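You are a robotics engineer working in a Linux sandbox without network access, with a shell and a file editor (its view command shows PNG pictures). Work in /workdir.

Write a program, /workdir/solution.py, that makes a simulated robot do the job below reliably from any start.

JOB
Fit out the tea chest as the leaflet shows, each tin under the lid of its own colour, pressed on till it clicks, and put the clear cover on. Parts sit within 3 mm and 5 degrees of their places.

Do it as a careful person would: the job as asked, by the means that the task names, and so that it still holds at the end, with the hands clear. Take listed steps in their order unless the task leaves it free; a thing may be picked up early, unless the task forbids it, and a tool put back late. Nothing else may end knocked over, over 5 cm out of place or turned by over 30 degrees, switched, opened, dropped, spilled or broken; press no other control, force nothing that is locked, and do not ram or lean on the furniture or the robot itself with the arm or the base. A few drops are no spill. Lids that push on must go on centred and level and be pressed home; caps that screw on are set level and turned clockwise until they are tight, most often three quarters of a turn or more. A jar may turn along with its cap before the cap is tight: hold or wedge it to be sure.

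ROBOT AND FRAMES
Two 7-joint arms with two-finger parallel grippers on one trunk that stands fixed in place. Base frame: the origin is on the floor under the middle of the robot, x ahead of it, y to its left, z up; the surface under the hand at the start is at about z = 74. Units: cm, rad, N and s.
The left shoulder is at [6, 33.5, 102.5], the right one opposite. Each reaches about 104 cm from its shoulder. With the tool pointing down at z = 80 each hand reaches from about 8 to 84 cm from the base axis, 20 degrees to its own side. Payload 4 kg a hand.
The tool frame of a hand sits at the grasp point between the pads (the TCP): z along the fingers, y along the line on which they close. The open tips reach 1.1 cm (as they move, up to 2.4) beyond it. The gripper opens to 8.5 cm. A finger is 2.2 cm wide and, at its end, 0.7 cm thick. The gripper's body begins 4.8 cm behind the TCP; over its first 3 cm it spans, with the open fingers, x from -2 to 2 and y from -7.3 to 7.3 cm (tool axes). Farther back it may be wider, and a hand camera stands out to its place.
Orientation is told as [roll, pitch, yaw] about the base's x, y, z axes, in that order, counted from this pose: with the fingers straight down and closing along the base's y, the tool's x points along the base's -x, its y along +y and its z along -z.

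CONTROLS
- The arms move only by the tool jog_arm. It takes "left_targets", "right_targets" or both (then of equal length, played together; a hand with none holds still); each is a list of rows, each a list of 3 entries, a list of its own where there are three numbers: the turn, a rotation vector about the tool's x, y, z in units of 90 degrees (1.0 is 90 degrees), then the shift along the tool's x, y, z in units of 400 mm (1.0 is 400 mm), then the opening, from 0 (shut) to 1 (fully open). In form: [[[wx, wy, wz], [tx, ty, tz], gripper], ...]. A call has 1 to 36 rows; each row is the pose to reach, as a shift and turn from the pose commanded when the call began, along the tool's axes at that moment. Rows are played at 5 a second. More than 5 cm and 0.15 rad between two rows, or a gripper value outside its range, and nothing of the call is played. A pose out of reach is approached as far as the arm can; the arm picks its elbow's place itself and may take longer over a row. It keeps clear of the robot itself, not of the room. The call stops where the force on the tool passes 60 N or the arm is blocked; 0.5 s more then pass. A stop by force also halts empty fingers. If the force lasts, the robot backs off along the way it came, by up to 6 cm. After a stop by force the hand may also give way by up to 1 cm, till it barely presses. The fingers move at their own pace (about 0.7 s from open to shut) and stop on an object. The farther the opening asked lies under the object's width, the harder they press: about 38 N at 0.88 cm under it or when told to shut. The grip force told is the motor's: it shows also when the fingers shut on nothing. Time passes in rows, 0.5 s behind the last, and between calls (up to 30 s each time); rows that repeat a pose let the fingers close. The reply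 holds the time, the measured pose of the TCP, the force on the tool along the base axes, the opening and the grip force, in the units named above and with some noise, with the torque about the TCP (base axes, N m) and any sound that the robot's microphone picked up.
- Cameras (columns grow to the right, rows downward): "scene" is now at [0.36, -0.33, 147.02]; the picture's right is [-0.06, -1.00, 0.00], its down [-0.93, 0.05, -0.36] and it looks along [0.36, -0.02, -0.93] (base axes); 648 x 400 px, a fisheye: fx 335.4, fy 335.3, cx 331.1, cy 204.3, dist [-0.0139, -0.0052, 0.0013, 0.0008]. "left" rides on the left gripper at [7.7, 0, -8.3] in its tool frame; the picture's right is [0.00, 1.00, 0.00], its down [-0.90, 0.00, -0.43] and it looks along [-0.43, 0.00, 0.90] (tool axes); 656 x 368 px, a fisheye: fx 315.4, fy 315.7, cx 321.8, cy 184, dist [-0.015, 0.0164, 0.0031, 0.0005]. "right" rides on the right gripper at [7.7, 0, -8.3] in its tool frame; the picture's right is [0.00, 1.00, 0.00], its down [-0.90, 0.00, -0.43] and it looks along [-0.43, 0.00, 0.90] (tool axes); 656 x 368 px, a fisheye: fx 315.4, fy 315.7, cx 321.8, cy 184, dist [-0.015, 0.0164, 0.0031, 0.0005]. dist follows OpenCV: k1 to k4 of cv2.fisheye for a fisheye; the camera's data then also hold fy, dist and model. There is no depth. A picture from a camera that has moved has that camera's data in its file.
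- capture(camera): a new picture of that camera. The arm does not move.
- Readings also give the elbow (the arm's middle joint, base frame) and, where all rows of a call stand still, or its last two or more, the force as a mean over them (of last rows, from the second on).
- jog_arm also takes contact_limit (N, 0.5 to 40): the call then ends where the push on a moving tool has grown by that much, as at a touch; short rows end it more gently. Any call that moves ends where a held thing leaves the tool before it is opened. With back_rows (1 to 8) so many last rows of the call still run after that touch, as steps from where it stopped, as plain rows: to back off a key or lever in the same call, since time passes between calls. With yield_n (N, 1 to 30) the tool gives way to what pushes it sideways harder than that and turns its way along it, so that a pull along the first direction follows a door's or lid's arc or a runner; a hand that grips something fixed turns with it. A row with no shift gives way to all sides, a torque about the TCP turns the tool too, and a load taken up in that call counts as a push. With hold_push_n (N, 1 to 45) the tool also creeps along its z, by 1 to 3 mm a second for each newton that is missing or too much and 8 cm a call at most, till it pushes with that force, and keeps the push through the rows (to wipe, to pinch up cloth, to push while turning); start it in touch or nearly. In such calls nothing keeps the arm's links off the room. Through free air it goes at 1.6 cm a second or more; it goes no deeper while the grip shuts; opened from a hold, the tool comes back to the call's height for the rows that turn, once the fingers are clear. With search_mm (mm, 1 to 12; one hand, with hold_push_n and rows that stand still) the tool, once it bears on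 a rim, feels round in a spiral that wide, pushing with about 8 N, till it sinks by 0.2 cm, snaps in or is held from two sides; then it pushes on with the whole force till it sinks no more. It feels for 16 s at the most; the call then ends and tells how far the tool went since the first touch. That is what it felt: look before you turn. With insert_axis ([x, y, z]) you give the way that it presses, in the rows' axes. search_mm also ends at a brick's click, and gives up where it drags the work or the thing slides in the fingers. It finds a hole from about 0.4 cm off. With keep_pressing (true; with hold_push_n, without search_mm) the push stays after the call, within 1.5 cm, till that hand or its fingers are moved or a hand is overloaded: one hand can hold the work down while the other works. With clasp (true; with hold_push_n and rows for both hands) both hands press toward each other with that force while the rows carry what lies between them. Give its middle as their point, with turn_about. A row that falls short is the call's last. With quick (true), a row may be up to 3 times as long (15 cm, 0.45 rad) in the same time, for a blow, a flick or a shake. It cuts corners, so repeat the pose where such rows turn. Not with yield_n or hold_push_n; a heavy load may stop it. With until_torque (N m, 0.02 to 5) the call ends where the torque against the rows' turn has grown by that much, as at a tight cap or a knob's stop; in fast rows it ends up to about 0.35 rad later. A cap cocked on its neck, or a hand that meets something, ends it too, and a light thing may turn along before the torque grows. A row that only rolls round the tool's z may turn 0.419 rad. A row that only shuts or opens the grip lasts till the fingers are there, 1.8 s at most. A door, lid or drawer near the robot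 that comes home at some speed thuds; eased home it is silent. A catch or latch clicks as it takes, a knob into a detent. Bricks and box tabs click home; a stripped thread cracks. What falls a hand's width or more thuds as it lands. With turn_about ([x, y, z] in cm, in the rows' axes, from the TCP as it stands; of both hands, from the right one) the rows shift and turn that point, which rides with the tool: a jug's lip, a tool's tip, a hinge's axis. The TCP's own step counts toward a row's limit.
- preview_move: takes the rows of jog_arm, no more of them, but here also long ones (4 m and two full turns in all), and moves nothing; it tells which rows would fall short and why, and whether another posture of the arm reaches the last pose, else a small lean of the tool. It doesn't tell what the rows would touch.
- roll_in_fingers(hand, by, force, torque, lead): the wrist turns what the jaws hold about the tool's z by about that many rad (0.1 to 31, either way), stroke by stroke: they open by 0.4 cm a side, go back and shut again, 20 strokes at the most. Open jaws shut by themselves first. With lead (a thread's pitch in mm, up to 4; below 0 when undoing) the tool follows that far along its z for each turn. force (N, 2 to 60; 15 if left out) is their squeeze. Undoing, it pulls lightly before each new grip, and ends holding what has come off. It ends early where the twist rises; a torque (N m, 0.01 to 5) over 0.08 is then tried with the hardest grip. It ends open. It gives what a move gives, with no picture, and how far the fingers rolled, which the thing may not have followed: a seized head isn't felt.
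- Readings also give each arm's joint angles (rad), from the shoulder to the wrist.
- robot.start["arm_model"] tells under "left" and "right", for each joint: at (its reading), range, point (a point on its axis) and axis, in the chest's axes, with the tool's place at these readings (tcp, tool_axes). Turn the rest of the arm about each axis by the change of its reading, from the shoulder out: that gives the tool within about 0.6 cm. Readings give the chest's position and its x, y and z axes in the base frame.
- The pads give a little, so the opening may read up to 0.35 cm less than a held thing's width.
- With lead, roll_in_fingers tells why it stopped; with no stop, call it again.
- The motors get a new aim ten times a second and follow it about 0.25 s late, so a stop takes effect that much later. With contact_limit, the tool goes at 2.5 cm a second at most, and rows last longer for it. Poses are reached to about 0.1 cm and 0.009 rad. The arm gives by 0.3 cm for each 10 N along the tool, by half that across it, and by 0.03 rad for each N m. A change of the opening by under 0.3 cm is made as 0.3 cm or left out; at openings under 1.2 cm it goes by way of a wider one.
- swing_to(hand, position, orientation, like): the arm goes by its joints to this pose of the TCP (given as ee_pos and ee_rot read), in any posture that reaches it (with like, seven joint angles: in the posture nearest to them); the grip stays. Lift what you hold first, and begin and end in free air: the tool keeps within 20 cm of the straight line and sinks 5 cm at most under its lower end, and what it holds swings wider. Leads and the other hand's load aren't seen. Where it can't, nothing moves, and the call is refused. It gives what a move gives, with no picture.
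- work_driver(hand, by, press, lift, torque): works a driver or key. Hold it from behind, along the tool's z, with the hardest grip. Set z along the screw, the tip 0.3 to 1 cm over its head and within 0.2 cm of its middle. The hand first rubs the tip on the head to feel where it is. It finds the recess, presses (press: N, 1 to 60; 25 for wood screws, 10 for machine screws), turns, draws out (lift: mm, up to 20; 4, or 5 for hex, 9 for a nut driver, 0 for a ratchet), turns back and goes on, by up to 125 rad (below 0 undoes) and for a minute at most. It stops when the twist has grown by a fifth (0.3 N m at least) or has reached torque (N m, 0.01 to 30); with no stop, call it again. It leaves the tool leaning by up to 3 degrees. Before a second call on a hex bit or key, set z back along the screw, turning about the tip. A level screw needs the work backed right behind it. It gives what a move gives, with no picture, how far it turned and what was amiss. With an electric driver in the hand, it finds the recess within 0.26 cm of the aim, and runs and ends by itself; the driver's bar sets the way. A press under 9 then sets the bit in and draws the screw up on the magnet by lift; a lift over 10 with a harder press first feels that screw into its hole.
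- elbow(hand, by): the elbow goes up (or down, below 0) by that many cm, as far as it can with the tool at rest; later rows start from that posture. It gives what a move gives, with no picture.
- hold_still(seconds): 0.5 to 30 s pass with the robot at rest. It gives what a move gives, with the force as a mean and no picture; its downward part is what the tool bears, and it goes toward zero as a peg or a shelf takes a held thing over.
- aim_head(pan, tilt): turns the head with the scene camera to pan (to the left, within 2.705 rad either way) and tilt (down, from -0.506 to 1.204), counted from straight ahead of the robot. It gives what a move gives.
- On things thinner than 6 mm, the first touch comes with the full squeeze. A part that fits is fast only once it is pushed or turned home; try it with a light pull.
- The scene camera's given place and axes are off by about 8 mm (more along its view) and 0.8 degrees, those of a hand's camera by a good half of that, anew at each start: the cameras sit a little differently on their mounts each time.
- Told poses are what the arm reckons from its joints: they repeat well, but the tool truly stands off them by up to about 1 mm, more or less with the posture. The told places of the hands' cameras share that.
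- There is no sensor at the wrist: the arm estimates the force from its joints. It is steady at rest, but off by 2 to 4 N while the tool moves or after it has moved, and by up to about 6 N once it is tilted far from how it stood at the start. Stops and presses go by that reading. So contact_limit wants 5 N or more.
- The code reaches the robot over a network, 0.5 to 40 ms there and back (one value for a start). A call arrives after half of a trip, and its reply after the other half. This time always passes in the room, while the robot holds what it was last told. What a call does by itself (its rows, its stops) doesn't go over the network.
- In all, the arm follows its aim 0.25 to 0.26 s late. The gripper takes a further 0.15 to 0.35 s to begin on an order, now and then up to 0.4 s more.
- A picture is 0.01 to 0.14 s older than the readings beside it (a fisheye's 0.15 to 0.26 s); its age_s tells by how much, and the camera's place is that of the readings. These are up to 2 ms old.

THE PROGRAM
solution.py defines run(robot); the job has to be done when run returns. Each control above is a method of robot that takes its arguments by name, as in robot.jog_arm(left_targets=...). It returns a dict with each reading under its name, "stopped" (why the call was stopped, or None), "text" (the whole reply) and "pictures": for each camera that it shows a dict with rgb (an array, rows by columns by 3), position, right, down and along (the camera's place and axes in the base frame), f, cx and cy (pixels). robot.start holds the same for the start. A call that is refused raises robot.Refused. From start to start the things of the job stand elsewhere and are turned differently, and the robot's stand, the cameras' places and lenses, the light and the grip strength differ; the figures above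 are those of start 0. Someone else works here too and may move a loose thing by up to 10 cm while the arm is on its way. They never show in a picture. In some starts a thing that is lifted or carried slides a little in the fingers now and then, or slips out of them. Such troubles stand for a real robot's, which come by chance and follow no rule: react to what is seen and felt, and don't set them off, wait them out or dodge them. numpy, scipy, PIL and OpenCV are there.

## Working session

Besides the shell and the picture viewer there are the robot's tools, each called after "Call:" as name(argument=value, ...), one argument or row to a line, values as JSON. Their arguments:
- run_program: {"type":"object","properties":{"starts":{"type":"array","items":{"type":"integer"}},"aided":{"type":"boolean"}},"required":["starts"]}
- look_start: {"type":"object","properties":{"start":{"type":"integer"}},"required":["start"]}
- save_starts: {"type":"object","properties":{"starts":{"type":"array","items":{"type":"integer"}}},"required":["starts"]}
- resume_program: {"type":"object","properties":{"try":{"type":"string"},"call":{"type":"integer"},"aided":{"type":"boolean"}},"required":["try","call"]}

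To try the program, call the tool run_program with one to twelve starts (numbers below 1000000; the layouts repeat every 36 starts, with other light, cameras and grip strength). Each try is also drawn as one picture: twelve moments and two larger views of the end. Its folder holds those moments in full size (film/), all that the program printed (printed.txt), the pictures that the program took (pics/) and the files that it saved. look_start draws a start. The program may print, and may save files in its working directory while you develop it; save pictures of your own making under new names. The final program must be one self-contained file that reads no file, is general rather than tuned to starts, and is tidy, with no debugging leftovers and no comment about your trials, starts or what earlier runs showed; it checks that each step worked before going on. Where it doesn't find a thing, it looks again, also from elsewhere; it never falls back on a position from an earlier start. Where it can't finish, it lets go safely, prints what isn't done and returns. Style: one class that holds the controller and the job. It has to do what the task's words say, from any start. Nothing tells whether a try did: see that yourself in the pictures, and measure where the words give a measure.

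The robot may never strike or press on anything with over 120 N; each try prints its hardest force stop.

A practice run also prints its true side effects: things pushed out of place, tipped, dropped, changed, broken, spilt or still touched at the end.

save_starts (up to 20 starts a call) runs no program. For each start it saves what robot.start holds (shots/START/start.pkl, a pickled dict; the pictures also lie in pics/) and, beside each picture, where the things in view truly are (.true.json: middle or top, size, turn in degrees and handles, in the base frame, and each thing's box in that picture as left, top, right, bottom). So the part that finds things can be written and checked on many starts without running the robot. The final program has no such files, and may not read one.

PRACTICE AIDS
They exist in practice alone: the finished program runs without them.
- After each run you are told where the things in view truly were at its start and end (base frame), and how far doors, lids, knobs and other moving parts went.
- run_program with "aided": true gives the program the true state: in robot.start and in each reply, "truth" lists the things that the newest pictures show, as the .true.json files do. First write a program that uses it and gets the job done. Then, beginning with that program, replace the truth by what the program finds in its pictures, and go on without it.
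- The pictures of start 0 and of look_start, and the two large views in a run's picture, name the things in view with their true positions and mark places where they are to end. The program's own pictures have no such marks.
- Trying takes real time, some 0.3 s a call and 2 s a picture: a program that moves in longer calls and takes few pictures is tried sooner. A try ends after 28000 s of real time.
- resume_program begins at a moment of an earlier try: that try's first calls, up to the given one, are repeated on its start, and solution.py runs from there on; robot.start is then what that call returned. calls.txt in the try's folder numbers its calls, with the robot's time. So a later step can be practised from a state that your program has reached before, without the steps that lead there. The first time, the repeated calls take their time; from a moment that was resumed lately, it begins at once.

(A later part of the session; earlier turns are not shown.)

```bash
cd /workdir; cp dev/job.py dev/job_v15.py; sed -n 114,580p dev/job.py
```

```text
class TeaChestJob:
    """Sees, plans and moves; holds all that is known of the things on the table."""

    def __init__(self, robot):
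        self.robot = robot
        self.state = dict(robot.start)
        self.opening = {hand: 8.5 for hand in SIDE}
        self.held = {hand: None for hand in SIDE}
        self.table = np.array([60, 0, TABLE])
        self.searches = 0
        self.clicked = False
        mount = np.eye(4)
        mount[:3, :3] = Rotation.from_euler("zy", [PI / 2, -CAMERA_TILT]).as_matrix()
        mount[:3, 3] = CAMERA_PLACE
        self.mount = {hand: mount for hand in SIDE}
        self.chest, self.rack, self.leaflet = (self.thing(k) for k in ("chest", "rack", "leaflet"))
        self.dividers = [self.thing("short", home=(x, 0, FLOOR, PI / 2)) for x in SLOTS]
        self.dividers.append(self.thing("long", home=(LONG_PLACE, 0, FLOOR)))
        self.tins = {c: self.thing("tin", c, (*at, FLOOR)) for c, at in CELLS.items()}
        self.lids = {c: self.thing("lid", c, (*at, FLOOR + LID_SEAT)) for c, at in CELLS.items()}
        self.scoop = self.thing("scoop", home=(*SCOOP_PLACE, FLOOR, PI / 2))
        self.cover = self.thing("cover", home=(0, 0, LEDGE))
        self.parts = [*self.dividers, *self.tins.values(), *self.lids.values(),
                      self.scoop, self.cover]

    def thing(self, kind, colour=None, home=()):
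        """A part's stage is ready (it stands upright), astray (it may lie anyhow), placed or done."""
        name = f"{kind} divider" if kind in HALF_LENGTH else f"{colour} {kind}" if colour else kind
        return SimpleNamespace(kind=kind, colour=colour, name=name, home=self.frame(*home), pose=None,
                               stage="ready", racked=kind in HALF_LENGTH, hand=None, grasp=None,
                               grip=None, fast=False, doubt=None, jams=0, missed=[])

    # ---------------------------------------------------------------- geometry

    @staticmethod
    def frame(x=0.0, y=0.0, z=0.0, yaw=0.0, pitch=0.0, roll=0.0):
        pose = np.eye(4)
        pose[:3, :3] = Rotation.from_euler("xyz", [roll, pitch, yaw]).as_matrix()
        pose[:3, 3] = x, y, z
        return pose

    @staticmethod
    def figures(pose):
        """The x, y, z, yaw, pitch and roll that frame() makes this pose of."""
        return np.r_[pose[:3, 3], np.arctan2(pose[1, 0], pose[0, 0]), -np.arcsin(np.clip(pose[2, 0], -1, 1)),
                     np.arctan2(pose[2, 1], pose[2, 2])]

    @staticmethod
    def apply(pose, points):
        return np.asarray(points, float) @ pose[:3, :3].T + pose[:3, 3]

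    def turned(self, pose, point, *angles):
        """The pose, turned about a point of its own by this yaw, pitch and roll."""
        return pose @ self.frame(*point, *angles) @ self.frame(*-np.asarray(point, float))

    def raised(self, pose, by):
        return self.frame(z=by) @ pose

    @staticmethod
    def tip(width):
        """How far the fingertips reach beyond the TCP at this opening."""
        return np.sqrt(5.71 ** 2 - (width / 2 - 0.55) ** 2) - 3.26

    def hand_solids(self, width):
        """The fingers and their links, in the tool's frame."""
        tip, half = self.tip(width), width / 2
        return [solid for s in (-1, 1) for solid in (
            (0, s * (half + 0.35), 1.25, 0.45, 0, tip - 4, tip + 0.1),
            (0, s * (half + 1.0), 0.9, 0.45, 0, tip - 4, tip - 0.9),
            (0, s * (half + 2.2), 2.1, 2.3, 0, -8, tip - 3.3))]

    def hand_points(self, width):
        """Outer points of the hand and its camera, in the tool's frame."""
        tip, half = self.tip(width), width / 2
        fingers = [(x, s * (half + y), tip - back) for x in np.linspace(-1.1, 1.1, 5) for s in (-1, 1)
                   for back, thick in ((0, 0.7), (0.6, 0.9), (1.2, 1.3), (2.1, 1.7), (3, 2.2))
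                   for y in (0, thick)]
        rows = [(0, 2, half + 3.3, tip - 4.2), (0, 2, 7.3, -4.8), (0, 2, 7.3, -7.8),
                *((0, 4.5, 4.5, z) for z in (-9, -12.5, -16, -20)),
                *((8.25, 2.25, 5, z) for z in (-6, -9, -12))]
        body = [(x + i * a, j * b, z) for x, a, b, z in rows for i in (-1, 0, 1) for j in (-1, 0, 1)
                if j or z < -4.5]
        return np.array(fingers + body)

    @staticmethod
    def skin(solids, spacing):
        """Points spread over the faces of solids: place, outward normal, area, number of the solid."""
        def steps(half):
            count = int(np.ceil(2 * half / spacing))
            return ((np.arange(count) + 0.5) * 2 / count - 1) * half, 2 * half / count

        rows = []
        for number, (x, y, a, b, radius, low, high) in enumerate(solids):
            middle, size = np.array([x, y, (low + high) / 2]), (a + radius, b + radius, (high - low) / 2)
            for axis in (2,) if radius else (0, 1, 2):
                (us, du), (vs, dv) = steps(size[axis - 2]), steps(size[axis - 1])
                normal, first, second = np.roll(np.eye(3), -axis, 0)
                rows += [(*(middle + s * size[axis] * normal + u * first + v * second), *(s * normal),
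                          du * dv, number) for s in (-1, 1) for u in us for v in vs
                         if not radius or np.hypot(u, v) < radius]
            if radius:
                (arcs, du), (zs, dv) = steps(PI * radius), steps(size[2])
                normals = [np.array([np.cos(t), np.sin(t), 0]) for t in arcs / radius]
                rows += [(*(middle + radius * n + z * UP), *n, du * dv, number) for n in normals for z in zs]
        return np.array(rows)

    @staticmethod
    def opaque(thing):
        """The solids of a thing that show in a picture; of the cover that is only the handle."""
        return SOLIDS[thing.kind][:1] if thing.kind == "cover" else SOLIDS[thing.kind]

    def middle(self, thing):
        """The middle of what shows of a thing, in its own frame."""
        return np.array([0, 0, (self.opaque(thing)[0][5] + self.opaque(thing)[-1][6]) / 2])

    def known(self, but):
        """All other things whose place is known."""
        things = self.chest, self.rack, self.leaflet, *self.parts
        return [thing for thing in things if thing.pose is not None and thing is not but]

    def scenery(self, but):
        return [(thing.pose, SOLIDS[thing.kind]) for thing in self.known(but)]

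    def clearance(self, points, scenery):
        """Each point's distance from the nearest solid."""
        least = np.full(points.shape[:-1], 99.0)
        for pose, solids in scenery:
            p = self.apply(inv(pose), points)
            for x, y, a, b, radius, low, high in solids:
                d = np.abs(p[..., :2] - (x, y)) - (a, b)
                side = norm(np.maximum(d, 0), axis=-1) + np.minimum(d.max(-1), 0) - radius
                over = np.maximum(p[..., 2] - high, low - p[..., 2])
                outside = np.hypot(np.maximum(side, 0), np.maximum(over, 0))
                least = np.minimum(least, outside + np.minimum(np.maximum(side, over), 0))
        return least

    def sight(self, eye, points, scenery):
        """What share of the way from the eye to each point is free of solids."""
        free = np.ones(len(points))
        for pose, solids in scenery:
            back = inv(pose)
            origin = self.apply(back, eye)
            ray = self.apply(back, points) - origin
            ray[np.abs(ray) < 1e-9] = 1e-9
            for x, y, a, b, radius, low, high in solids:
                near = (np.array([x - a - radius, y - b - radius, low]) - origin) / ray
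                far = (np.array([x + a + radius, y + b + radius, high]) - origin) / ray
                enter = np.maximum(np.minimum(near, far).max(1), 0)
                leave = np.minimum(np.maximum(near, far).min(1), 1)
                if radius:
                    offset, flat = origin[:2] - (x, y), (ray[:, :2] ** 2).sum(1)
                    middle = -(ray[:, :2] @ offset) / flat
                    half = np.sqrt(np.maximum(middle ** 2 - (offset @ offset - radius ** 2) / flat, 0))
                    enter, leave = np.maximum(enter, middle - half), np.minimum(leave, middle + half)
                free = np.minimum(free, np.where((leave - enter) * norm(ray, axis=1) > 0.03, enter, 1))
        return free

    def hidden(self, eye, points, scenery):
        return self.sight(eye, points, scenery) < 1

    # ---------------------------------------------------------------- pictures

    def look(self, camera):
        """A new picture with what is needed to measure in it."""
        return self.view_of(camera, self.robot.capture(camera=camera)["pictures"][camera])

    def view_of(self, camera, picture):
        """A picture with its camera's pose, and with the solids (blinds) behind which it shows nothing."""
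        view = SimpleNamespace(camera=camera, lens=picture, rgb=picture["rgb"].astype(np.float32),
                               shares=None, blinds=[])
        if camera == "scene":
            view.pose = np.eye(4)
            view.pose[:3] = np.column_stack([picture[k] for k in ("right", "down", "along", "position")])
        else:
            view.tool = self.tool(camera)
            view.pose = view.tool @ self.mount[camera]
            view.blinds = [(view.tool, self.hand_solids(self.state[camera + "_width"]))]
        return view

    def past_load(self, view):
        """The view, with what its hand holds counted among the things that hide others."""
        part = self.held[view.camera]
        view.blinds += [(view.tool @ part.grip, self.opaque(part))] if part else []
        return view

    @staticmethod
    def project(view, points, pose=None):
        pose = view.pose if pose is None else pose
        q = (points - pose[:3, 3]) @ pose[:3, :3]
        radius = np.hypot(q[..., 0], q[..., 1]) + 1e-9
        angle = np.arctan2(radius, q[..., 2])
        lens = view.lens
        scale = angle * np.polyval([*lens["dist"][::-1], 1], angle ** 2) / radius
        return np.stack([lens["cx"] + lens["f"] * scale * q[..., 0],
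                         lens["cy"] + lens["fy"] * scale * q[..., 1]], -1)

    @staticmethod
    def inside(view, pixels, margin):
        height, width = view.rgb.shape[:2]
        offset = np.abs(pixels - (width / 2, height / 2))
        return ((offset < (width / 2 - margin, height / 2 - margin)).all(-1)
                & (norm(offset, axis=-1) < 0.5 * width))

    @staticmethod
    def sample(image, pixels):
        flat = pixels.reshape(len(pixels), -1, 2).astype(np.float32)
        values = cv2.remap(image, flat[..., 0], flat[..., 1], cv2.INTER_CUBIC,
                           borderMode=cv2.BORDER_REPLICATE)
        return values.reshape(pixels.shape[:-1] + image.shape[2:])

    def colour_shares(self, view):
        """For each colour a picture of how well the pixels match it, balanced on the table."""
        if view.shares is None:
            log = np.log(cv2.GaussianBlur(view.rgb, (0, 0), 0.7) + 6)
            red, blue, light = log[..., 0] - log[..., 1], log[..., 2] - log[..., 1], log.mean(2)
            tones, spots = np.dstack([red, blue, light]), np.insert(self.spots(2.0), 2, TABLE, axis=1)
            pixels = self.project(view, spots)
            bare = self.inside(view, pixels, 4)
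            bare &= ~self.hidden(view.pose[:3, 3], spots, view.blinds + self.scenery(None))
            table = np.median(self.sample(tones, pixels[bare]) if bare.any() else tones.reshape(-1, 3), 0)
            for radius in (0.1, 0.07):
                on = (np.hypot(red - table[0], 1.3 * (blue - table[1])) < radius) & (light > table[2] - 0.7)
                table = np.median(tones[on], 0) if on.any() else table
            red, blue, light = (tones - table).transpose(2, 0, 1)
            likeness = {}
            for name, r, b, darkest, brightest in COLOURS:
                spread = 0.06 + 0.15 * np.hypot(r, b)
                miss = ((red - r) ** 2 + (blue - b) ** 2) / spread ** 2
                miss += ((light - np.clip(light, darkest, brightest)) / 0.15) ** 2
                likeness[name] = np.maximum(likeness.get(name, 0), np.exp(-miss / 2))
            total = sum(likeness.values()) + 1e-3
            view.shares = {name: (v / total).astype(np.float32) for name, v in likeness.items()}
        return view.shares

    # ---------------------------------------------------------------- finding things by colour

    def marks(self, thing):
        """Groups of points on and round a thing, each with the colours to be seen there.

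        The x axis of a round thing is taken to point at the camera.
        """
        def grid(xs, ys, zs):
            return np.array([(x, y, z) for x in xs for y in ys for z in zs], float)

        def ring(radius, z, span=PI, x=0.0, n=12):
            a = (np.arange(n) + 0.5) / n * 2 * span - span
            return np.column_stack([x + radius * np.cos(a), radius * np.sin(a), np.full(n, z)])

        def border(a, b, z, n=5):
            steps = np.linspace(-0.85, 0.85, n)
            return np.r_[grid(a * steps, (-b, b), [z]), grid((-a, a), b * steps, [z])]

        paint = self.paints(thing)[0]
        if thing.kind == "tin":
            return [(np.r_[ring(1.9, 5.1), ring(0.8, 5.1, n=3)], ["tea"]),
                    (np.vstack([ring(2.6, z, 1.0, n=5) for z in (0.6, 2.0, 3.4)]), paint),
                    (ring(3.5, 0, 1.6, n=8), ["table", "wood", "pale"])]
        if thing.kind == "lid":
            return [(np.r_[ring(2.3, 1.3), ring(1.0, 1.3, n=4)], paint),
                    (ring(3.8, 0.6), ["table", "wood", "pale", "tea"])]
        if thing.kind == "scoop":
            return [(grid(np.linspace(-4.4, 1.2, 6), (-0.25, 0.25), [1.1]), ["wood"]),
                    (ring(0.8, 1.6, x=BOWL, n=8), ["brass", "yellow"]),
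                    (np.r_[grid((-4, -2, 0), (-1.9, 1.9), [0.8]), grid([-6.2], [0], [0.9])], ["table"]),
                    (ring(2.8, 1.1, 2.0, BOWL, 6), ["table", "wood"])]
        if thing.kind == "cover":
            return [(grid(np.linspace(-2.5, 2.5, 6), (-0.3, 0.3), [5.4]), ["wood"]),
                    (border(4.3, 2.0, 5.2, 3), ["table", "white"]),
                    (grid((-4.3, 4.3), (-0.4, 0.4), [5.2]), ["table", "white"])]
        if thing.kind == "chest":
            return [(np.r_[border(12.3, 6.7, RIM, 7), border(13.0, 7.4, 1.0, 7)], ["wood"]),
                    (np.r_[border(15.2, 9.6, 0), border(14.4, 8.8, RIM)], ["table"])]
        if thing.kind == "leaflet":
            across, slope = np.linspace(-19, 19, 9), np.linspace(0.8, 3, 3)
            return [(grid(across, [0.3], [0.5]), ["white"]), (grid(across, [-0.7], [0]), ["table"]),
                    (np.vstack([grid((-20.4, 20.4), [d], [1.73 * d]) for d in slope]), ["white"]),
                    (np.vstack([grid((-21.8, 21.8), [d], [1.73 * d]) for d in slope]), ["table"])]
        racked = [(HALF_LENGTH[d.kind], y) for d, y in zip(self.dividers, RACK_ROWS) if d.racked]
        return [(border(5.0, 5.4, 1.2, 5), ["wood", "pale"]),
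                (np.vstack([grid(np.array([-0.93, -0.6, -0.25, 0.25, 0.6, 0.93]) * half, [y], [5.1])
                            for half, y in racked]), ["pale"]),
                (grid((-9.5, -8, 8, 9.5), [RACK_ROWS[-1]], (3.9, 4.9)), ["pale"]),
                (np.r_[grid((-8.2, 8.2), RACK_ROWS[:2], [3.5]), grid((-4, 0, 4), [-8.3], [1.5]),
                       grid((-11.6, 11.6), [RACK_ROWS[-1]], [4.2])], ["table"])]

    def match(self, view, marks, places):
        """How well the colours fit with the thing at each of these x, y and yaw: 0 to 1."""
        shares = self.colour_shares(view)
        turn = np.exp(1j * places[:, 2:])
        score = np.ones(len(places))
        for points, names in marks:
            flat = places[:, :1] + 1j * places[:, 1:2] + turn * (points[:, 0] + 1j * points[:, 1])
            world = np.stack([flat.real, flat.imag, np.broadcast_to(points[:, 2] + TABLE, flat.shape)], -1)
            pixels = self.project(view, world)
            seen = self.inside(view, pixels, 2)
            seen &= ~self.hidden(view.pose[:3, 3], world.reshape(-1, 3), view.blinds).reshape(seen.shape)
            values = np.clip(self.sample(sum(shares[n] for n in names), pixels), 0, 1)
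            score *= (values * seen).sum(1) / np.maximum(seen.sum(1), 0.6 * len(points))
        return score ** (1 / len(marks))

    def spots(self, step, near=None, within=0.0):
        """A grid of x and y over the table; with `near`, over the part of it round that point."""
        axes = [middle + np.arange(-half, half, step) for middle, half in zip(self.table, TABLE_HALF + 3)]
        spots = np.stack(np.meshgrid(*axes), -1).reshape(-1, 2)
        if near is None:
            return spots
        distance = np.abs(spots - near[:2]).max(1)
        return spots[distance < distance.min() + within]

    @staticmethod
    def off_plumb(view, spots):
        """How far these spots are outside the ground right under the camera, where a tin hides its coloured side."""
        return norm(spots - view.pose[:2, 3], axis=-1) - 2.6 - 0.12 * (view.pose[2, 3] - TABLE)

    def search(self, view, thing, near=None, within=13.0):
        """The pose at which the thing's colours fit the picture best, and how well."""
        marks, eye = self.marks(thing), view.pose[:3, 3]
        is_round = thing.kind in ROUND
        step = 1.5 if thing.kind in ("chest", "leaflet") else 0.8
        yaws = np.arange(1 if is_round else 36) * PI / 18
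        if thing.kind == "leaflet":
            yaws = np.linspace(-0.3, 0.3, 7) - PI / 2
        elif thing is self.rack and not self.dividers[0].racked:
            step, yaws = 0.4, np.linspace(-0.7, 0.7, 21) + self.figures(thing.pose)[3]
        spots = self.spots(step, near, within)

        def rate(places, groups):
            if is_round:
                places[:, 2] = np.arctan2(eye[1] - places[:, 1], eye[0] - places[:, 0])
            return np.concatenate([self.match(view, groups, places[i:i + 20000]) for i in range(0, len(places), 20000)])

        def vacant(spots):
            """Which spots do not put the thing on another that it could be taken for."""
            alike = ("tin",) if thing.kind == "tin" else ("chest", "rack", "scoop")
            others = [(t.pose, SOLIDS[t.kind]) for t in self.known(thing) if t.kind in alike]
            room = self.clearance(np.insert(spots, 2, TABLE + 0.3, axis=1), others)
            return room > {"tin": 1, "scoop": -0.2, "rack": 3, "cover": 5.5}.get(thing.kind, -np.inf)

        spots = spots[vacant(spots)]
        if thing.kind == "tin":
            spots = spots[self.off_plumb(view, spots) > 0]
        if thing is not self.leaflet and self.leaflet.pose is not None:
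            across, behind, _ = self.apply(inv(self.leaflet.pose), np.insert(spots, 2, TABLE, axis=1)).T
            spots = spots[(np.abs(across) > 21) | (behind < 0)]
        points, names = marks[0]
        seeds = np.column_stack([spots, np.zeros(len(spots))])
        if thing.kind not in ("chest", "leaflet"):
            middle = np.array([(x, y, points[0, 2]) for x in (-1, 0, 1) for y in (-1, 0, 1)])
            spots = spots[np.argsort(-rate(seeds, [(middle, names)]))[:2500]]
        places = np.array([(*spot, yaw) for spot in spots for yaw in yaws])
        if thing is self.scoop:
            places = places[vacant(places[:, :2] - 4 * np.c_[np.cos(places[:, 2]), np.sin(places[:, 2])])]
        places = places[np.argsort(-rate(places, [(points[::3], names)]))[:6000]]
        best = places[np.argsort(-rate(places, marks))[:12]]
        steps = np.array([(x, y, t) for x in (-1, 0, 1) for y in (-1, 0, 1) for t in (-1, 0, 1)])
        for size in (0.6, 0.4, 0.3, 0.15):
            places = (best[:, None] + steps * size * (step, step, 0.15)).reshape(-1, 3)
            scores = rate(places, marks).reshape(len(best), -1)
            best = places.reshape(len(best), -1, 3)[np.arange(len(best)), scores.argmax(1)]
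        x, y, yaw = best[scores.max(1).argmax()]
        return self.frame(x, y, TABLE, yaw), scores.max()

    # ---------------------------------------------------------------- finding a part that has fallen

    @staticmethod
    def paints(thing):
        """The colours of a thing's first solid, of its second one where they differ, and of a tin's neck."""
        own = ["yellow", "brass"] if thing.colour == "yellow" else [thing.colour]
        return {"tin": [own, ["tea"], ["white"]], "lid": [own],
                "short": [["pale", "wood"]], "long": [["pale", "wood"]],
                "scoop": [["wood"], ["brass", "yellow"]],
                "leaflet": [[colour[0] for colour in COLOURS]]}.get(thing.kind, [["wood"]])

    def depths(self, view, scenery):
        """A picture of how far these solids are from the camera, up to FAR."""
        height, width = view.rgb.shape[:2]
        lens = view.lens
        pixels = np.dstack(np.meshgrid(range(0, width, 2), range(0, height, 2))).reshape(-1, 2) + 0.5
        flat = (pixels - (lens["cx"], lens["cy"])) / (lens["f"], lens["fy"])
        radius = norm(flat, axis=1, keepdims=True) + 1e-9
        angle = radius / np.polyval([*lens["dist"][::-1], 1], radius ** 2)
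        ends = self.apply(view.pose, FAR * np.c_[flat / radius * np.sin(angle), np.cos(angle)])
        depths = FAR * self.sight(view.pose[:3, 3], ends, scenery).reshape(height // 2, -1)
        return cv2.resize(depths, (width, height), interpolation=cv2.INTER_NEAREST)

    def evidence(self, view, part):
        """How far each pixel speaks for each of the part's paints, and the depth of known things.

        A colour says nothing where a known thing has it too, nor beyond the table's edge.
        """
        shares = self.colour_shares(view)
        others = [(sum(self.paints(t), []), self.depths(view, [(t.pose, self.opaque(t))])) for t in self.known(part)]
        top = self.depths(view, [(self.frame(*self.table), [(0, 0, *TABLE_HALF - 1.5, 0, -1, 0)])])
        others.append((list(shares), np.minimum(self.depths(view, view.blinds), FAR - (top == FAR))))
        nearest = np.min([depths for _, depths in others], 0)
        maps = []
        for names in self.paints(part):
            telling = 0
            for name in names:
                alike = np.any([depths < np.minimum(nearest + 0.1, FAR)
                                for paints, depths in others if name in paints], 0)
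                telling += shares[name] * (1 - cv2.dilate(alike.astype(np.uint8), np.ones((7, 7))))
            maps.append(telling ** 2 - 0.4 * (1 - sum(shares[name] for name in names)))
        return np.dstack(maps), nearest

    def agreement(self, clues, skin, turns, places, blur):
        """For a skin at each of these turns and places: the area that fits the pictures, and all its area in them."""
        world = np.einsum("nij,pj->npi", turns, skin[:, :3]) + places[:, None]
        normals = np.einsum("nij,pj->npi", turns, skin[:, 3:6])
        fitting, whole = 0, 1e-6
        for view, maps, depths in clues:
            rays = view.pose[:3, 3] - world
            distances = norm(rays, axis=-1)
            pixels = self.project(view, world)
            areas = skin[:, 6] * np.maximum((normals * rays).sum(-1) / distances, 0)
            at = tuple(np.clip(np.round(pixels[..., ::-1]), 0, np.array(depths.shape) - 1).astype(int).T)
            seen = self.inside(view, pixels, 2) & (distances < depths[at].T + 0.5)
            blurred = cv2.GaussianBlur(maps, (0, 0), blur * view.lens["f"] / np.median(distances))
            values = np.atleast_3d(blurred)[(*at, skin[:, 7:].astype(int))].T
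            fitting, whole = fitting + (areas * seen * values).sum(1), whole + areas.sum(1)
        return fitting - whole * np.maximum(TABLE - world[..., 2].min(1), 0) / 2, whole

    def intrusion(self, part, near):
        """A function that tells how deep points round `near` lie inside other things."""
        corner, step = np.r_[near[:2] - 16, TABLE], 0.25
        grid = corner + step * np.moveaxis(np.indices((129, 129, 28)), 0, -1)
        depths = -self.clearance(grid, [s for s in self.scenery(part) if self.clearance(near, [s]) < 16])
        return lambda points: map_coordinates(depths, np.moveaxis(points - corner, -1, 0) / step, order=1)

    def search_fallen(self, views, part, near=None, within=20.0):
        """The pose, in any attitude, at which the part's colours fit the pictures best, and how well."""
        solids, middle = self.opaque(part), self.middle(part)
        skin = self.skin(solids, 0.45)
        skin = skin[self.clearance(skin[:, :3] + 0.05 * skin[:, 3:6], [(np.eye(4), solids)]) > 0]
        if part.kind == "tin":
            skin[(skin[:, 7] == 1) & (skin[:, 5] == 0), 7] = 2
        skin[:, :3] -= middle
        squares = np.abs(skin[:, :3]).max(0) ** 2
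        levers = np.sqrt(squares.sum() - squares)
        clues = [(view, *self.evidence(view, part)) for view in views]
        intrusion = self.intrusion(part, self.chest.pose[:3, 3] if near is None else near)

        spots = np.vstack([np.insert(self.spots(1.0, near, within), 2, TABLE + z, axis=1)
                           for z in np.arange(0.5, middle[2] + 7)])
        specks = np.array([(0, 0, 0, *UP, 1, paint) for paint in range(len(solids))])
        likely = self.agreement([(view, maps.clip(0), depths) for view, maps, depths in clues], specks,
                                np.tile(np.eye(3), (len(spots), 1, 1)), spots, 0.8)[0]
        spots = spots[np.argsort(-likely)[:300]]
        random = np.random.default_rng(self.searches)
        self.searches += 1
        turns = Rotation.random(6000, random_state=random)
        places, kin = spots[random.integers(len(spots), size=6000)], 1
        for size, keep in zip(np.geomspace(1.5, 0.08, 30), np.geomspace(80, 4, 30).astype(int)):
            some = random.permutation(skin)[:int(120 / min(size, 1))]
            fitting, whole = self.agreement(clues, some, turns.as_matrix(), places, max(0.4 * size, 0.12))
            sunk = intrusion(np.einsum("nij,pj->npi", turns.as_matrix(), some[:120, :3]) + places[:, None])
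            scores = fitting - whole * (0.2 + 6 * np.clip(sunk - 0.1, 0, 0.4).mean(1))
            best = scores.reshape(-1, kin).argmax(1) + np.arange(0, len(scores), kin)
            best, kin = best[np.argsort(-scores[best])[:keep]], 30
            nudges = random.normal(size=(keep * kin, 6)) * size * random.random((keep * kin, 1))
            nudges[::kin] = 0
            turns = turns[best.repeat(kin)] * Rotation.from_rotvec(nudges[:, 3:] / levers)
            places = places[best.repeat(kin)] + nudges[:, :3]
        pose = self.frame(*places[0])
        pose[:3, :3] = turns[0].as_matrix()
        return pose @ self.frame(*-middle), fitting[best[0]] / whole[best[0]]
```

```bash
cd /workdir; sed -n 580,1192p dev/job.py
```

```text
    def lights(self, views, thing, points):
        """For each view the log of the red light at these points, and which of them it shows."""
        others = [(t.pose, self.opaque(t)) for t in self.known(thing)]
        for view in views:
            pixels = self.project(view, points)
            hidden = self.hidden(view.pose[:3, 3], points.reshape(-1, 3) + 0.2 * UP, others + view.blinds)
            yield (np.log(self.sample(view.rgb, pixels)[..., 0].clip(0) + 6),
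                   self.inside(view, pixels, 3) & ~hidden.reshape(points.shape[:-1]))

    def gap_contrast(self, views, thing, pose):
        """How much darker than their sides the thing's slots or notches are, at this pose."""
        gaps = np.array(GAPS[thing.kind])
        points = self.apply(pose, gaps[:, None, :3] + np.array([[-0.8], [0], [0.8]]) * gaps[:, None, 3:])
        return sum((np.minimum(light[:, 0], light[:, 2]) - light[:, 1])[seen.all(1)].sum()
                   for light, seen in self.lights(views, thing, points))

    def hollowness(self, views, part, pose):
        """Above 0 if the side of a lid or of the scoop's bowl that should be open shows an inner wall."""
        x, z, radius, way = (0, 0, 2.4, -1) if part.kind == "lid" else (BOWL, 2.2, 0.7, 1)
        points = self.apply(pose, [[(x + r * np.cos(a), r * np.sin(a), z) for a in CIRCLE]
                                   for r in radius * np.array([0.4, 0.7, 0.85, 1])])
        total = 0.0
        for view, (light, seen) in zip(views, self.lights(views, part, points)):
            ray = view.pose[:3, 3] - points[0, 0]
            if way * ray @ pose[:3, 2] > 0.3 * norm(ray) and seen.mean() > 0.5:
                total += min(np.ptp(np.percentile(light[seen], (4, 60))), 0.4) - 0.15
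        return total

    def on_edges(self, views, part, pose):
        """A rough pose, tried in several turns and moved onto the part's edges; unchanged if none of them fits."""
        pivots, *angles = TRIALS[part.kind]
        fits = [self.fit(views, part, self.turned(pose, pivot, *turn), (0.3, 0.3, 0.3, 0.05, 0.05, 0.15),
                         (10, 6, 4, 3, 2), self.frame(*self.middle(part)))[:2]
                for pivot in pivots for turn in itertools.product(*angles)]
        return max([(pose, 0.6), *fits], key=lambda fit: fit[1])[0]

    def settled(self, views, part, pose):
        """A rough pose put the right way round, and flat on the table if it is nearly so."""
        middle = self.middle(part)
        if part.kind in ROUND or part is self.cover:
            x, y, z = pose[:3, 2 * (part.kind in ROUND)]
            pitch = np.arccos(np.clip(z, -1, 1)) - (part is self.cover) * PI / 2
            pose = self.frame(*self.apply(pose, middle), np.arctan2(y, x), pitch) @ self.frame(*-middle)
        if part.kind in TRIALS:
            pose = self.on_edges(views, part, self.turned(pose, middle, 0, 0, PI * (pose[2, 2] < 0)))
        if part.kind in HALF_LENGTH:
            ways = [(self.turned(pose, middle, yaw, 0, roll) @ self.frame(x), abs(x)) for yaw in (0, PI)
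                    for roll in (0, PI) for x in np.linspace(-0.6, 0.6, 7)]
            pose = max(ways, key=lambda way: self.gap_contrast(views, part, way[0]) - 2 * way[1])[0]
        elif part.kind in ("lid", "scoop"):
            pose = max((pose, self.turned(pose, middle, 0, 0, PI)), key=lambda p: self.hollowness(views, part, p))
        level = self.frame(*self.apply(pose, middle))
        axis = pose[:3, np.abs(pose[2, :3]).argmax()]
        level[:3, :3] = Rotation.from_rotvec(np.cross(axis * np.sign(axis[2]), UP)).as_matrix() @ pose[:3, :3]
        level = level @ self.frame(*-middle)
        level = self.raised(level, TABLE - self.apply(level, self.skin(SOLIDS[part.kind], 0.7)[:, :3])[:, 2].min())
        points = self.skin(self.opaque(part), 0.7)[:, :3]
        return level if norm(self.apply(level - pose, points), axis=1).max() < 0.55 else pose

    # ---------------------------------------------------------------- measuring things by edges

    @staticmethod
    def box_edges(eye, x, a, b, z, back, front, inward=False):
        """Points on the four level edges of a box at height z: place, tangent, outward, kind.

        An edge is of the kind `front` where the face under it shows, and else of the kind `back`.
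        """
        rows = []
        for out, along, reach, half in (((1, 0, 0), (0, 1, 0), a, b), ((-1, 0, 0), (0, 1, 0), a, b),
                                        ((0, 1, 0), (1, 0, 0), b, a), ((0, -1, 0), (1, 0, 0), b, a)):
            out, along = np.array(out, float), np.array(along, float)
            end = max(half - 0.35, 0.3 * half)
            for s in np.linspace(-end, end, max(4, int(half * 4))):
                point = np.array([x, 0, z]) + out * reach + along * s
                normal = -out if inward else out
                facing = (eye - point) @ normal / norm(eye - point)
                kind = back if facing < 0.01 else front if facing > 0.12 or front != BRIGHTNESS else None
                if kind is not None:
                    rows.append([*point, *along, *normal, kind])
        return rows

    @staticmethod
    def round_edges(eye, x, radius, z, back, front):
        """The same for a circle."""
        rows = []
        for angle in np.arange(48) * PI / 24:
            out = np.array([np.cos(angle), np.sin(angle), 0])
            point = np.array([x, 0, z]) + out * radius
            facing = (eye - point) @ out / norm(eye - point)
            kind = back if back == front or facing < 0.02 else front if facing > 0.12 else None
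            if kind is not None:
                rows.append([*point, -out[1], out[0], 0, *out, kind])
        return rows

    def board_edges(self, eye, half):
        """The same for the silhouette of a divider, seen from any side."""
        flat = self.frame(z=1.7, roll=-np.copysign(PI / 2, eye[1]))
        eye = self.apply(inv(flat), eye)
        rows = np.array(self.box_edges(eye, 0, half, 1.7, 0.25, ANY, None)
                        + self.box_edges(eye, 0, half, 1.7, -0.25, None, ANY))
        return np.c_[self.apply(flat, rows[:, :3]), rows[:, 3:6] @ flat[:3, :3].T, rows[:, 6:9] @ flat[:3, :3].T,
                     rows[:, 9]]

    def outline(self, thing, eye):
        """The edges of a thing that can be measured from this eye, in the thing's frame."""
        box, circle, kind = self.box_edges, self.round_edges, thing.kind
        if kind == "chest":
            rows = (box(eye, 0, *BASE_HALF, 0, None, REDNESS)
                    + box(eye, 0, *BASE_HALF, LEDGE, REDNESS, BRIGHTNESS)
                    + box(eye, 0, *LIP_HALF, RIM, REDNESS, BRIGHTNESS)
                    + box(eye, 0, *INSIDE_HALF, RIM, ANY, BRIGHTNESS, True))
            rows = [r for r in rows if r[9] != REDNESS or r[2] == 0 or not self.hidden(
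                np.array(r[:3]) + 0.08 * np.array(r[6:9]), [2 * np.array(r[:3]) - eye],
                [(np.eye(4), [(0, 0, *BASE_HALF, 0, 0, LEDGE)])])[0]]
            for x, divider in zip(SLOTS, self.dividers):
                if divider.stage == "done" and self.dividers[-1].stage != "done":
                    rows += [r for r in box(eye, x, 0.25, 5.8, FLOOR + 3.4, BRIGHTNESS, BRIGHTNESS)
                             if r[4] and abs(r[1]) > 0.7]
        elif kind in HALF_LENGTH and thing.stage == "astray":
            rows = self.board_edges(eye, HALF_LENGTH[kind])
        elif kind in HALF_LENGTH:
            half = HALF_LENGTH[kind]
            sides = box(eye, 0, half, 0.25, 3.4, BRIGHTNESS, BRIGHTNESS)
            ends = box(eye, 0, 0.99 * half, 0.25, 3.4, ANY, None) + box(eye, 0, half, 0.25, 0, None, HUE)
            rows = [r for r in sides if r[3] and abs(r[0]) > 0.7] + [r for r in ends if r[4]]
        elif kind == "tin":
            rows = circle(eye, 0, 2.29, 5.17, DARKNESS, DARKNESS)
        elif kind == "lid":
            rows = circle(eye, 0, 2.75, 1.3, ANY, BRIGHTNESS) + circle(eye, 0, 2.75, 0, None, ANY)
        elif kind == "scoop":
            rows = box(eye, -1.4, 3.6, 0.58, 1.55, ANY, None) + box(eye, -1.4, 3.6, 0.58, 0.05, None, ANY)
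            rows = [r for r in rows if r[0] < 1.8] + circle(eye, BOWL, 1.26, 2.2, DARKNESS, DARKNESS)
        else:
            rows = box(eye, 0, 2.97, 0.67, 5.95, REDNESS, None) + box(eye, 0, 2.97, 0.67, 4.55, None, REDNESS)
        return np.array(rows, float).reshape(-1, 10)

    def trace(self, view, edges, pose, camera, reach):
        """Where the picture shows each edge, up to `reach` pixels to the side of its model."""
        at = self.project(view, self.apply(pose, edges[:, :3]), camera)
        along = self.project(view, self.apply(pose, edges[:, :3] + 0.1 * edges[:, 3:6]), camera) - at
        outward = self.project(view, self.apply(pose, edges[:, :3] + 0.1 * edges[:, 6:9]), camera) - at
        along /= norm(along, axis=1, keepdims=True)
        across = along[:, ::-1] * (-1, 1)
        across *= np.sign((across * outward).sum(1, keepdims=True))
        steps = np.arange(-reach - 2, reach + 2.1, 0.5)
        strip = (at[:, None, None] + steps[:, None, None] * across[:, None, None]
                 + np.arange(-1.5, 2)[:, None] * along[:, None, None])
        profile = self.sample(view.rgb, strip).mean(2)
        profile /= profile.mean((1, 2), keepdims=True) + 10
        slope = gaussian_filter1d(profile, 1.4, axis=1, order=1)
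        shade = profile[:, :len(steps) // 3].mean(1, keepdims=True)
        shade /= norm(shade, axis=2, keepdims=True) + 1e-6
        signals = np.array([slope[..., 1] - slope[..., 0], -slope.mean(2), slope.mean(2),
                            norm(np.cross(slope, shade), axis=2), norm(slope, axis=2) / 1.5])
        rows = np.arange(len(edges))
        signal = signals[edges[:, 9].astype(int), rows]
        peak = (signal * (1 - 0.4 * (steps / reach) ** 2))[:, 4:-4].argmax(1) + 4
        around = peak[:, None] + (-1, 0, 1)
        peak = np.take_along_axis(around, np.take_along_axis(signal, around, 1).argmax(1)[:, None], 1)[:, 0]
        before, top, after = (signal[rows, peak + k] for k in (-1, 0, 1))
        offset = steps[peak] + 0.25 * (before - after) / np.minimum(before - 2 * top + after, -1e-9)
        found = (top > 0.01) & (top >= before) & (top >= after)
        return at + across * np.where(found, offset, 0)[:, None], across, found

    def fit(self, views, thing, pose, slack, reaches, pivot=None, mount_slack=0.0):
        """Move the thing's model onto its edges in the views.

        `slack` is how far the pose may be off along and about the x, y, z of `pivot`, a frame on
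        the thing (shifts, then yaw, pitch, roll). With `mount_slack` the camera's seat is fitted too.
        Gives the pose, the least share of confirmed edges in any view or direction, and the camera's shift.
        """
        pivot = np.eye(4) if pivot is None else pivot
        slack = np.r_[slack, mount_slack * np.array([1, 1, 1, 0.02, 0.02, 0.02])]
        free = np.flatnonzero(slack)
        x = np.zeros(len(free))
        others = [(t.pose, self.opaque(t)) for t in self.known(thing)]

        def unpack(values):
            change = np.zeros(12)
            change[free] = values * slack[free]
            return pose @ pivot @ self.frame(*change[:6]) @ inv(pivot), self.frame(*change[6:])

        def misses(values):
            moved, shift = unpack(values)
            return [((self.project(view, self.apply(moved, points), view.pose @ shift) - at) * across).sum(1)
                    for view, points, at, across, _ in traces]

        sights = []
        for view in views:
            eye = view.pose[:3, 3]
            edges = self.outline(thing, self.apply(inv(pose), eye))
            points = self.apply(pose, edges[:, :3] + 0.05 * edges[:, 6:9] + 0.04 * UP)
            beside = self.apply(pose, edges[:, :3] + 0.25 * edges[:, 6:9] + 0.04 * UP)
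            seen = self.inside(view, self.project(view, points), 6)
            seen &= ~self.hidden(eye, points, others + view.blinds + [(pose, self.opaque(thing))])
            seen &= ~self.hidden(eye, beside, others + view.blinds)
            crosswise = np.abs(edges[:, 3]) < 0.7
            if thing is self.chest and (seen & crosswise).sum() < 10:
                seen &= ~crosswise
            if seen.sum() >= 8:
                sights.append((view, edges[seen]))
        if len(sights) <= len(views) / 2:
            return pose, 0.0, np.eye(4)
        for reach in reaches:
            moved, shift = unpack(x)
            traces = []
            for view, edges in sights:
                at, across, found = self.trace(view, edges, moved, view.pose @ shift, reach)
                traces.append((view, edges[found, :3], at[found], across[found], found))
            for _ in range(4):
                miss = np.concatenate(misses(x))
                slopes = np.column_stack([(np.concatenate(misses(x + 1e-3 * e)) - miss) / 1e-3
                                          for e in np.eye(len(x))])
                weight = 1 / (1 + (4 * miss / reach) ** 2)
                x -= np.linalg.solve(slopes.T @ (slopes * weight[:, None]) + np.eye(len(x)),
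                                     slopes.T @ (weight * miss) + x)
        for miss, (*_, found) in zip(misses(x), traces):
            found[found] = np.abs(miss) < 0.6 * reaches[-1]
        confirmed = np.concatenate([found for *_, found in traces])
        lengthwise = np.abs(np.concatenate([edges[:, 3] for _, edges in sights])) > 0.7
        shares = [found.mean() for *_, found in traces]
        shares += [confirmed[group].mean() for group in (lengthwise, ~lengthwise) if group.sum() > 3]
        moved, shift = unpack(x)
        return moved, min(shares), shift

    def fit_level(self, views, thing, pose, reaches=(9, 6, 4, 2.5, 2), rise=0.0):
        """Fit a thing that stands level, at a height that is known within `rise`."""
        slack = (1, 1, rise, 0 if thing.kind in ROUND else 0.1, 0, 0)
        pose = self.fit(views, thing, pose, slack, reaches[:-2])[0]
        return self.fit(views, thing, pose, slack, reaches[-2:])[:2]

    # ---------------------------------------------------------------- moving

    def tool(self, hand):
        roll, pitch, yaw = self.state[hand + "_ee_rot"]
        return self.frame(*self.state[hand + "_ee_pos"], yaw, pitch, roll) @ TOOL_DOWN

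    @staticmethod
    def stance(pose):
        """A tool's x, y, z, its yaw, and its swing from straight down about the base's x and y."""
        turn = Rotation.from_matrix((pose @ TOOL_DOWN)[:3, :3])
        yaw = 2 * np.arctan2(*turn.as_quat()[2:])
        return np.r_[pose[:3, 3], yaw, (turn * Rotation.from_rotvec(-yaw * UP)).as_rotvec()[:2]]

    def posed(self, stance):
        pose = self.frame(*stance[:4]) @ TOOL_DOWN
        pose[:3, :3] = Rotation.from_rotvec([*stance[4:], 0]).as_matrix() @ pose[:3, :3]
        return pose

    def yaw(self, pose):
        return self.stance(pose)[3]

    @staticmethod
    def to_wrist(hand, pose):
        """From the shoulder to the wrist, with the tool at this pose."""
< truncated lines 257-338 >
        while self.leaflet.pose is not None and self.leaflet_room(self.apply(pose, points)) < 2.2:
            pose = self.frame(x=-1) @ pose
        return pose

    def within_reach(self, hand, pose):
        """The pose, shifted level to or from the shoulder as far as the arm's reach asks."""
        arm = self.to_wrist(hand, pose)
        flat = norm(arm[:2])
        least, most = self.nearest(arm[2]), np.sqrt(max((REACH_MAX + 0.8) ** 2 - arm[2] ** 2, 1))
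        return self.frame(*(arm[:2] / flat * (np.clip(flat, least, most) - flat))) @ pose

    def travel(self, hand, goal, rest=3):
        """Go to a pose over the top of all things and round the leaflet, turning as the wrist allows."""
        def aloft(pose):
            lift = max(0, CLEAR - self.apply(pose, bulk)[:, 2].min())
            return self.within_reach(hand, self.raised(pose, lift))

        bulk, start = self.bulk(hand), self.tool(hand)
        up, over = aloft(start), aloft(goal)
        arms = [self.to_wrist(hand, p) for p in (up, over)]
        wanted = (self.twist(hand, over) - PI + SIDE[hand] * self.state[hand + "_joint angles"][6]
                  + np.arctan2(arms[1][1], arms[1][0]) - np.arctan2(arms[0][1], arms[0][0]))
        way = self.line(up, over, 3.5, wanted)
        if len(way) > 1:
            way = [self.off_leaflet(aloft(pose), bulk) for pose in [up, *way]]
        poses = []
        for pose in [up, *way, over, goal]:
            last = poses[-1] if poses else start
            if np.abs(pose - last).max() > 1e-3:
                poses += self.line(last, pose, 2.0 if pose is up or pose is goal else 3.6)
        return self.jog(hand, poses + [goal] * rest)

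    def set_opening(self, hand, width):
        self.opening[hand] = width
        self.jog(hand, [self.tool(hand)] * 2)

    def contorted(self, hand):
        """Whether the shoulder or the wrist has turned over, so that its joints will soon be at their ends."""
        joints = self.state[hand + "_joint angles"]
        return joints[1] < 0 or abs(joints[4]) > 1.7

    def park(self, hand):
        """Take a hand to its own side, out of the other's way and the head's view, with the elbow up."""
        goal = self.frame(41, 51 * SIDE[hand], 97, PI) @ TOOL_DOWN
        arrived = norm(self.tool(hand)[:3, 3] - goal[:3, 3]) < 1 or self.travel(hand, goal)
        if not arrived or self.contorted(hand):
            self.move(hand, self.within_reach(hand, self.raised(self.tool(hand), 6)))
            self.state = self.robot.swing_to(hand=hand, position=goal[:3, 3].tolist(),
                                             orientation=[0, 0, PI], like=ELBOW_UP)

    def take_over(self, hand):
        """Make a hand ready to work, with the other one out of its way."""
        self.park("left" if hand == "right" else "right")
        if self.contorted(hand):
            self.park(hand)

    def viewpoint(self, hand, target, yaw, distance, pitch=0.3):
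        """A pose in reach from which the hand's camera looks at the target."""
        mount, bulk = self.mount[hand], self.bulk(hand)
        options = []
        for more in (0, 0.15, -0.15, -0.3, 0.3, -0.45):
            for roll in (0, 0.15, -0.15, 0.3, -0.3):
                pose = self.frame(yaw=yaw, pitch=pitch + more, roll=roll) @ TOOL_DOWN
                pose[:3, 3] = target - pose[:3, :3] @ (mount[:3, 3] + distance * mount[:3, 2])
                cramped = max(0, 2.5 - self.leaflet_room(self.apply(pose, bulk)))
                options.append((0.3 * (self.strain(hand, pose) + cramped) + abs(more) + 1.5 * abs(roll), pose))
        return self.off_leaflet(self.within_reach(hand, min(options, key=lambda o: o[0])[1]), bulk)

    def look_at(self, hand, thing, distance, aside=0.0):
        """A picture of a thing from above, taken with the wrist turned about as it is."""
        self.opening[hand] = self.opening[hand] if self.held[hand] else 8.5
        yaw = self.yaw(self.tool(hand))
        top = self.apply(thing.pose, min(max(solid[6] for solid in SOLIDS[thing.kind]), 6) * UP)
        target = self.apply(self.frame(*top, yaw), (0, aside, 0))
        self.travel(hand, self.viewpoint(hand, target, yaw, distance))
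        return self.past_load(self.look(hand))

    def survey(self, hand, point, distance, aside=0):
        """Pictures of a place from four sides; with `aside` it lies off the pictures' middle."""
        self.take_over(hand)
        self.opening[hand] = 8.5
        bearing = self.bearing(hand, point)
        views = []
        for twist in (0.8, 2.35, 3.9, 5.45)[::1 if self.twist(hand, self.tool(hand)) < PI else -1]:
            target = self.apply(self.frame(*point, bearing + twist), (0, aside * np.sin(2 * twist), 0))
            self.travel(hand, self.viewpoint(hand, target, bearing + twist, distance, 0))
            views.append(self.look(hand))
        return views

    # ---------------------------------------------------------------- taking stock

    def head_views(self, blinds=()):
        """Pictures of the whole table, with the hands out of the way and the head turned anew for each."""
        for hand in SIDE:
            self.park(hand)
        for pan, tilt in ((0, 1.0), (0.3, 0.9), (-0.3, 0.9), (0, 1.2)):
            self.robot.aim_head(pan=pan, tilt=tilt)
            self.state = self.robot.hold_still(seconds=0.5)
            view = self.look("scene")
            view.blinds += blinds
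            yield view

    def overview(self, things):
        """Find things with the head's camera, looking again in other ways for those it misses."""
        for view in self.head_views():
            missing = []
            for thing in things:
                pose, score = self.search(view, thing)
                if score > 0.55:
                    self.note(thing, pose)
                else:
                    missing.append(thing)
            things = missing
            if not things:
                break
        return things

    def note(self, thing, pose):
        """Record a thing's pose, with those of the parts that it carries."""
        if thing is self.chest and thing.pose is not None:
            if pose[:3, 0] @ thing.pose[:3, 0] < 0:
                pose = pose @ self.frame(yaw=PI)
            for part in self.parts:
                if part.stage in ("placed", "done"):
                    part.pose = pose @ inv(thing.pose) @ part.pose
        if thing is self.rack:
            for divider, y in zip(self.dividers, RACK_ROWS):
                if divider.racked:
                    divider.pose = pose @ self.frame(0, y, RACK_FLOOR)
        if thing is self.leaflet:
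            self.table = self.apply(pose, TABLE_FROM_LEAFLET)
        thing.pose = pose

    def calibrate(self, hand):
        """Measure the chest, and how the camera sits on the hand, from four sides."""
        for _ in range(3):
            middle = self.apply(self.chest.pose, 3 * UP)
            views = self.survey(hand, middle, 23, 6)
            pose = self.search(views[-1], self.chest, middle)[0]
            pose = self.fit_level(views[-1:], self.chest, pose, (12, 9, 6, 4, 3))[0]
            for reaches in ((16, 12, 8, 5), (4, 2.5, 2)):
                pose, share, shift = self.fit(views, self.chest, pose, (1, 1, 0, 0.1, 0, 0), reaches,
                                              mount_slack=0.5)
                for view in views:
                    view.pose = view.pose @ shift
            if share > 0.6:
                self.mount[hand] = inv(views[0].tool) @ views[0].pose
                self.chest.pose = max((pose, pose @ self.frame(yaw=PI)),
                                      key=lambda p: self.gap_contrast(views, self.chest, p))
                return
            self.overview([self.chest])
        raise RuntimeError("the chest could not be measured")

    def locate(self, view, part):
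        """Measure a part that stands about where it was last seen; gives whether it was found."""
        guesses = [part.pose]
        if part.racked:
            row = self.frame(0, RACK_ROWS[[d is part for d in self.dividers].index(True)], RACK_FLOOR)
            pose, score = self.search(view, self.rack, self.rack.pose[:3, 3])
            guesses = [pose @ row] if score > 0.5 else guesses
        elif part.kind not in HALF_LENGTH:
            pose, score = self.search(view, part, part.pose[:3, 3])
            only_rim_shows = part.kind == "tin" and self.off_plumb(view, part.pose[:2, 3]) < 1.5
            guesses = ([pose] if score > 0.5 else []) + (guesses if only_rim_shows else [])
        pose, share = max((self.fit_level([view], part, guess, (14, 9, 6, 4, 2.5, 2)) for guess in guesses),
                          key=lambda fit: fit[1], default=(None, 0))
        if share > SEEN and part.racked:
            self.note(self.rack, pose @ inv(row))
        elif share > SEEN:
            part.pose = pose
        return share > SEEN

    def locate_neighbours(self, view, part):
        for other in self.known(part):
            if other.kind in ROUND and other.stage == "ready" and norm((other.pose - part.pose)[:3, 3]) < 20:
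                self.locate(view, other)

    def find(self, hand, thing):
        """Look for an upright thing from higher up; gives whether it was found."""
        view = self.look_at(hand, thing, 28, 9 * (thing.kind == "tin"))
        pose, score = self.search(view, thing, thing.pose[:3, 3], 16)
        if thing is self.chest:
            pose, score = max((self.fit_level([view], thing, guess, (12, 9, 6, 4, 3, 2))
                               for guess in (thing.pose, pose)), key=lambda fit: fit[1])
        if score > 0.6:
            self.note(thing, pose)
        return score > 0.6

    def find_anywhere(self, hand, thing):
        """Look for a thing with the hand's camera, and else with the head's; gives whether the hand's saw it."""
        close = self.find(hand, thing)
        if not close and self.overview([thing]):
            raise RuntimeError(f"the {thing.name} is not to be found")
        return close

    def find_fallen(self, part):
        """Find a part however it lies: round the place where it was lost, or else anywhere on the table."""
        middle, visited = self.middle(part), []
        best, most = None, FAINT
        for attempt in range(5):
            near = self.apply(part.pose, middle)
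            visited.append((self.frame(*near), [(0, 0, 0, 0, 6, -6, 4)]))
            hand = "left" if near[1] > 0 else "right"
            views = self.survey(hand, near, 24)
            self.locate_neighbours(views[attempt % 4], part)
            if norm(self.rack.pose[:3, 3] - near) < 12 and self.dividers[-1].racked:
                self.locate(views[attempt % 4], self.dividers[-1])
            if norm(self.chest.pose[:3, 3] - near) < 18 and not self.measure_chest(views):
                self.find(hand, self.chest)
            part.pose, quality = self.search_fallen(views, part, near)
            if quality > most and norm(self.apply(part.pose, middle) - near) < 9:
                best, most = self.settled(views, part, part.pose), quality
            if quality < PLAIN:
                elsewhere = self.search_fallen(list(self.head_views(visited)), part)
                part.pose, quality = max((part.pose, quality), elsewhere, key=lambda lead: lead[1])
            if best is not None and quality <= most:
                break
        if best is None:
            raise RuntimeError(f"the {part.name} is not to be found")
        part.pose = best

    # ---------------------------------------------------------------- planning a grasp

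    def grasps(self, part):
        """Ways to hold a part: the tool's pose in the part's frame, and the width between the pads.

        A grasp that is not `direct` only serves to set the part down at a handier place.
        """
        kind = part.kind
        for x, z, yaw, awkward in GRASPS[kind]:
            width = 6.0 if abs(np.sin(yaw)) > 0.5 else WIDTH[kind]
            for lean in (0, 0.1, -0.1, 0.2, -0.2, 0.3, -0.3, 0.4, -0.4, 0.5, -0.5, 0.6, 0.7):
                lift = 0 if kind in HALF_LENGTH else 1.1 * abs(np.sin(lean))
                pose = self.frame(x, 0, z + lift, yaw, lean) @ self.frame(z=self.tip(width)) @ TOOL_DOWN
                direct = abs(lean) < 0.55 and (kind != "scoop" or -0.55 < lean * np.cos(yaw) < 0.15)
                cost = (25 if kind in HALF_LENGTH else 4) * abs(lean) + 4 * (not direct) + awkward
                yield SimpleNamespace(pose=pose, width=width, upright=True, direct=direct, cost=cost)

    def homes(self, part):
        """The poses that a part may have in the chest, in the chest's frame."""
        if part.kind == "scoop":
            return [part.home @ self.frame(5, pitch=SCOOP_TILT) @ self.frame(-5)]
        turns = {"short": (0, PI), "cover": (0, PI), "long": (0,)}.get(part.kind, PI / 4 + np.arange(4) * PI / 2)
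        return [part.home @ self.frame(yaw=turn) for turn in turns]

    def reach_cost(self, hand, pose, lift):
        return 5 * max(self.strain(hand, pose), self.strain(hand, self.raised(pose, lift)))

    def plan(self, part):
        """The best hand and grasp for taking the part from where it is to where it belongs."""
        turns = CIRCLE if part.kind in ROUND else [0]
        tilts = {"short": 0.03, "long": 0.03, "scoop": 0.1}.get(part.kind, 0) * np.arange(-3, 4)
        tilts = np.unique(tilts)
        scenery = self.scenery(part)
        options = []
        for grasp in self.grasps(part):
            opening = grasp.width + GAP[part.kind]
            points = np.r_[self.hand_points(opening), self.hand_points(grasp.width)]
            tips = self.apply(grasp.pose, self.tip(grasp.width) * UP)
            picks = [part.pose @ self.frame(*tips + abs(tilt) * UP, turn, 0, tilt) @ self.frame(*-tips) @ grasp.pose
                     for turn in turns for tilt in tilts]
            room = self.clearance(np.array([self.apply(p, points) for p in picks]), scenery).min(1)
            extras = 6 * np.maximum(0, 1.2 - room) + 30 * np.abs(np.tile(tilts, len(turns)))
            for hand in SIDE:
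                places = [self.chest.pose @ home @ grasp.pose for home in self.homes(part)]
                twists = np.array([self.twist(hand, p) for p in places])
                costs = [self.reach_cost(hand, p, 5) * grasp.direct for p in places] + 0.15 * np.abs(twists - PI)
                now = self.twist(hand, self.tool(hand))
                for pick, extra in zip(picks, extras):
                    twist = self.twist(hand, pick)
                    total = (grasp.cost + extra + self.reach_cost(hand, pick, 4) + 0.1 * abs(twist - now)
                             + self.misses(part, pick)
                             + 0.01 * norm(self.to_wrist(hand, pick)) + min(costs + 0.15 * np.abs(twists - twist)))
                    options.append(SimpleNamespace(cost=total, hand=hand, pick=pick, grasp=grasp, opening=opening))
        return min(options, key=lambda option: option.cost)
```

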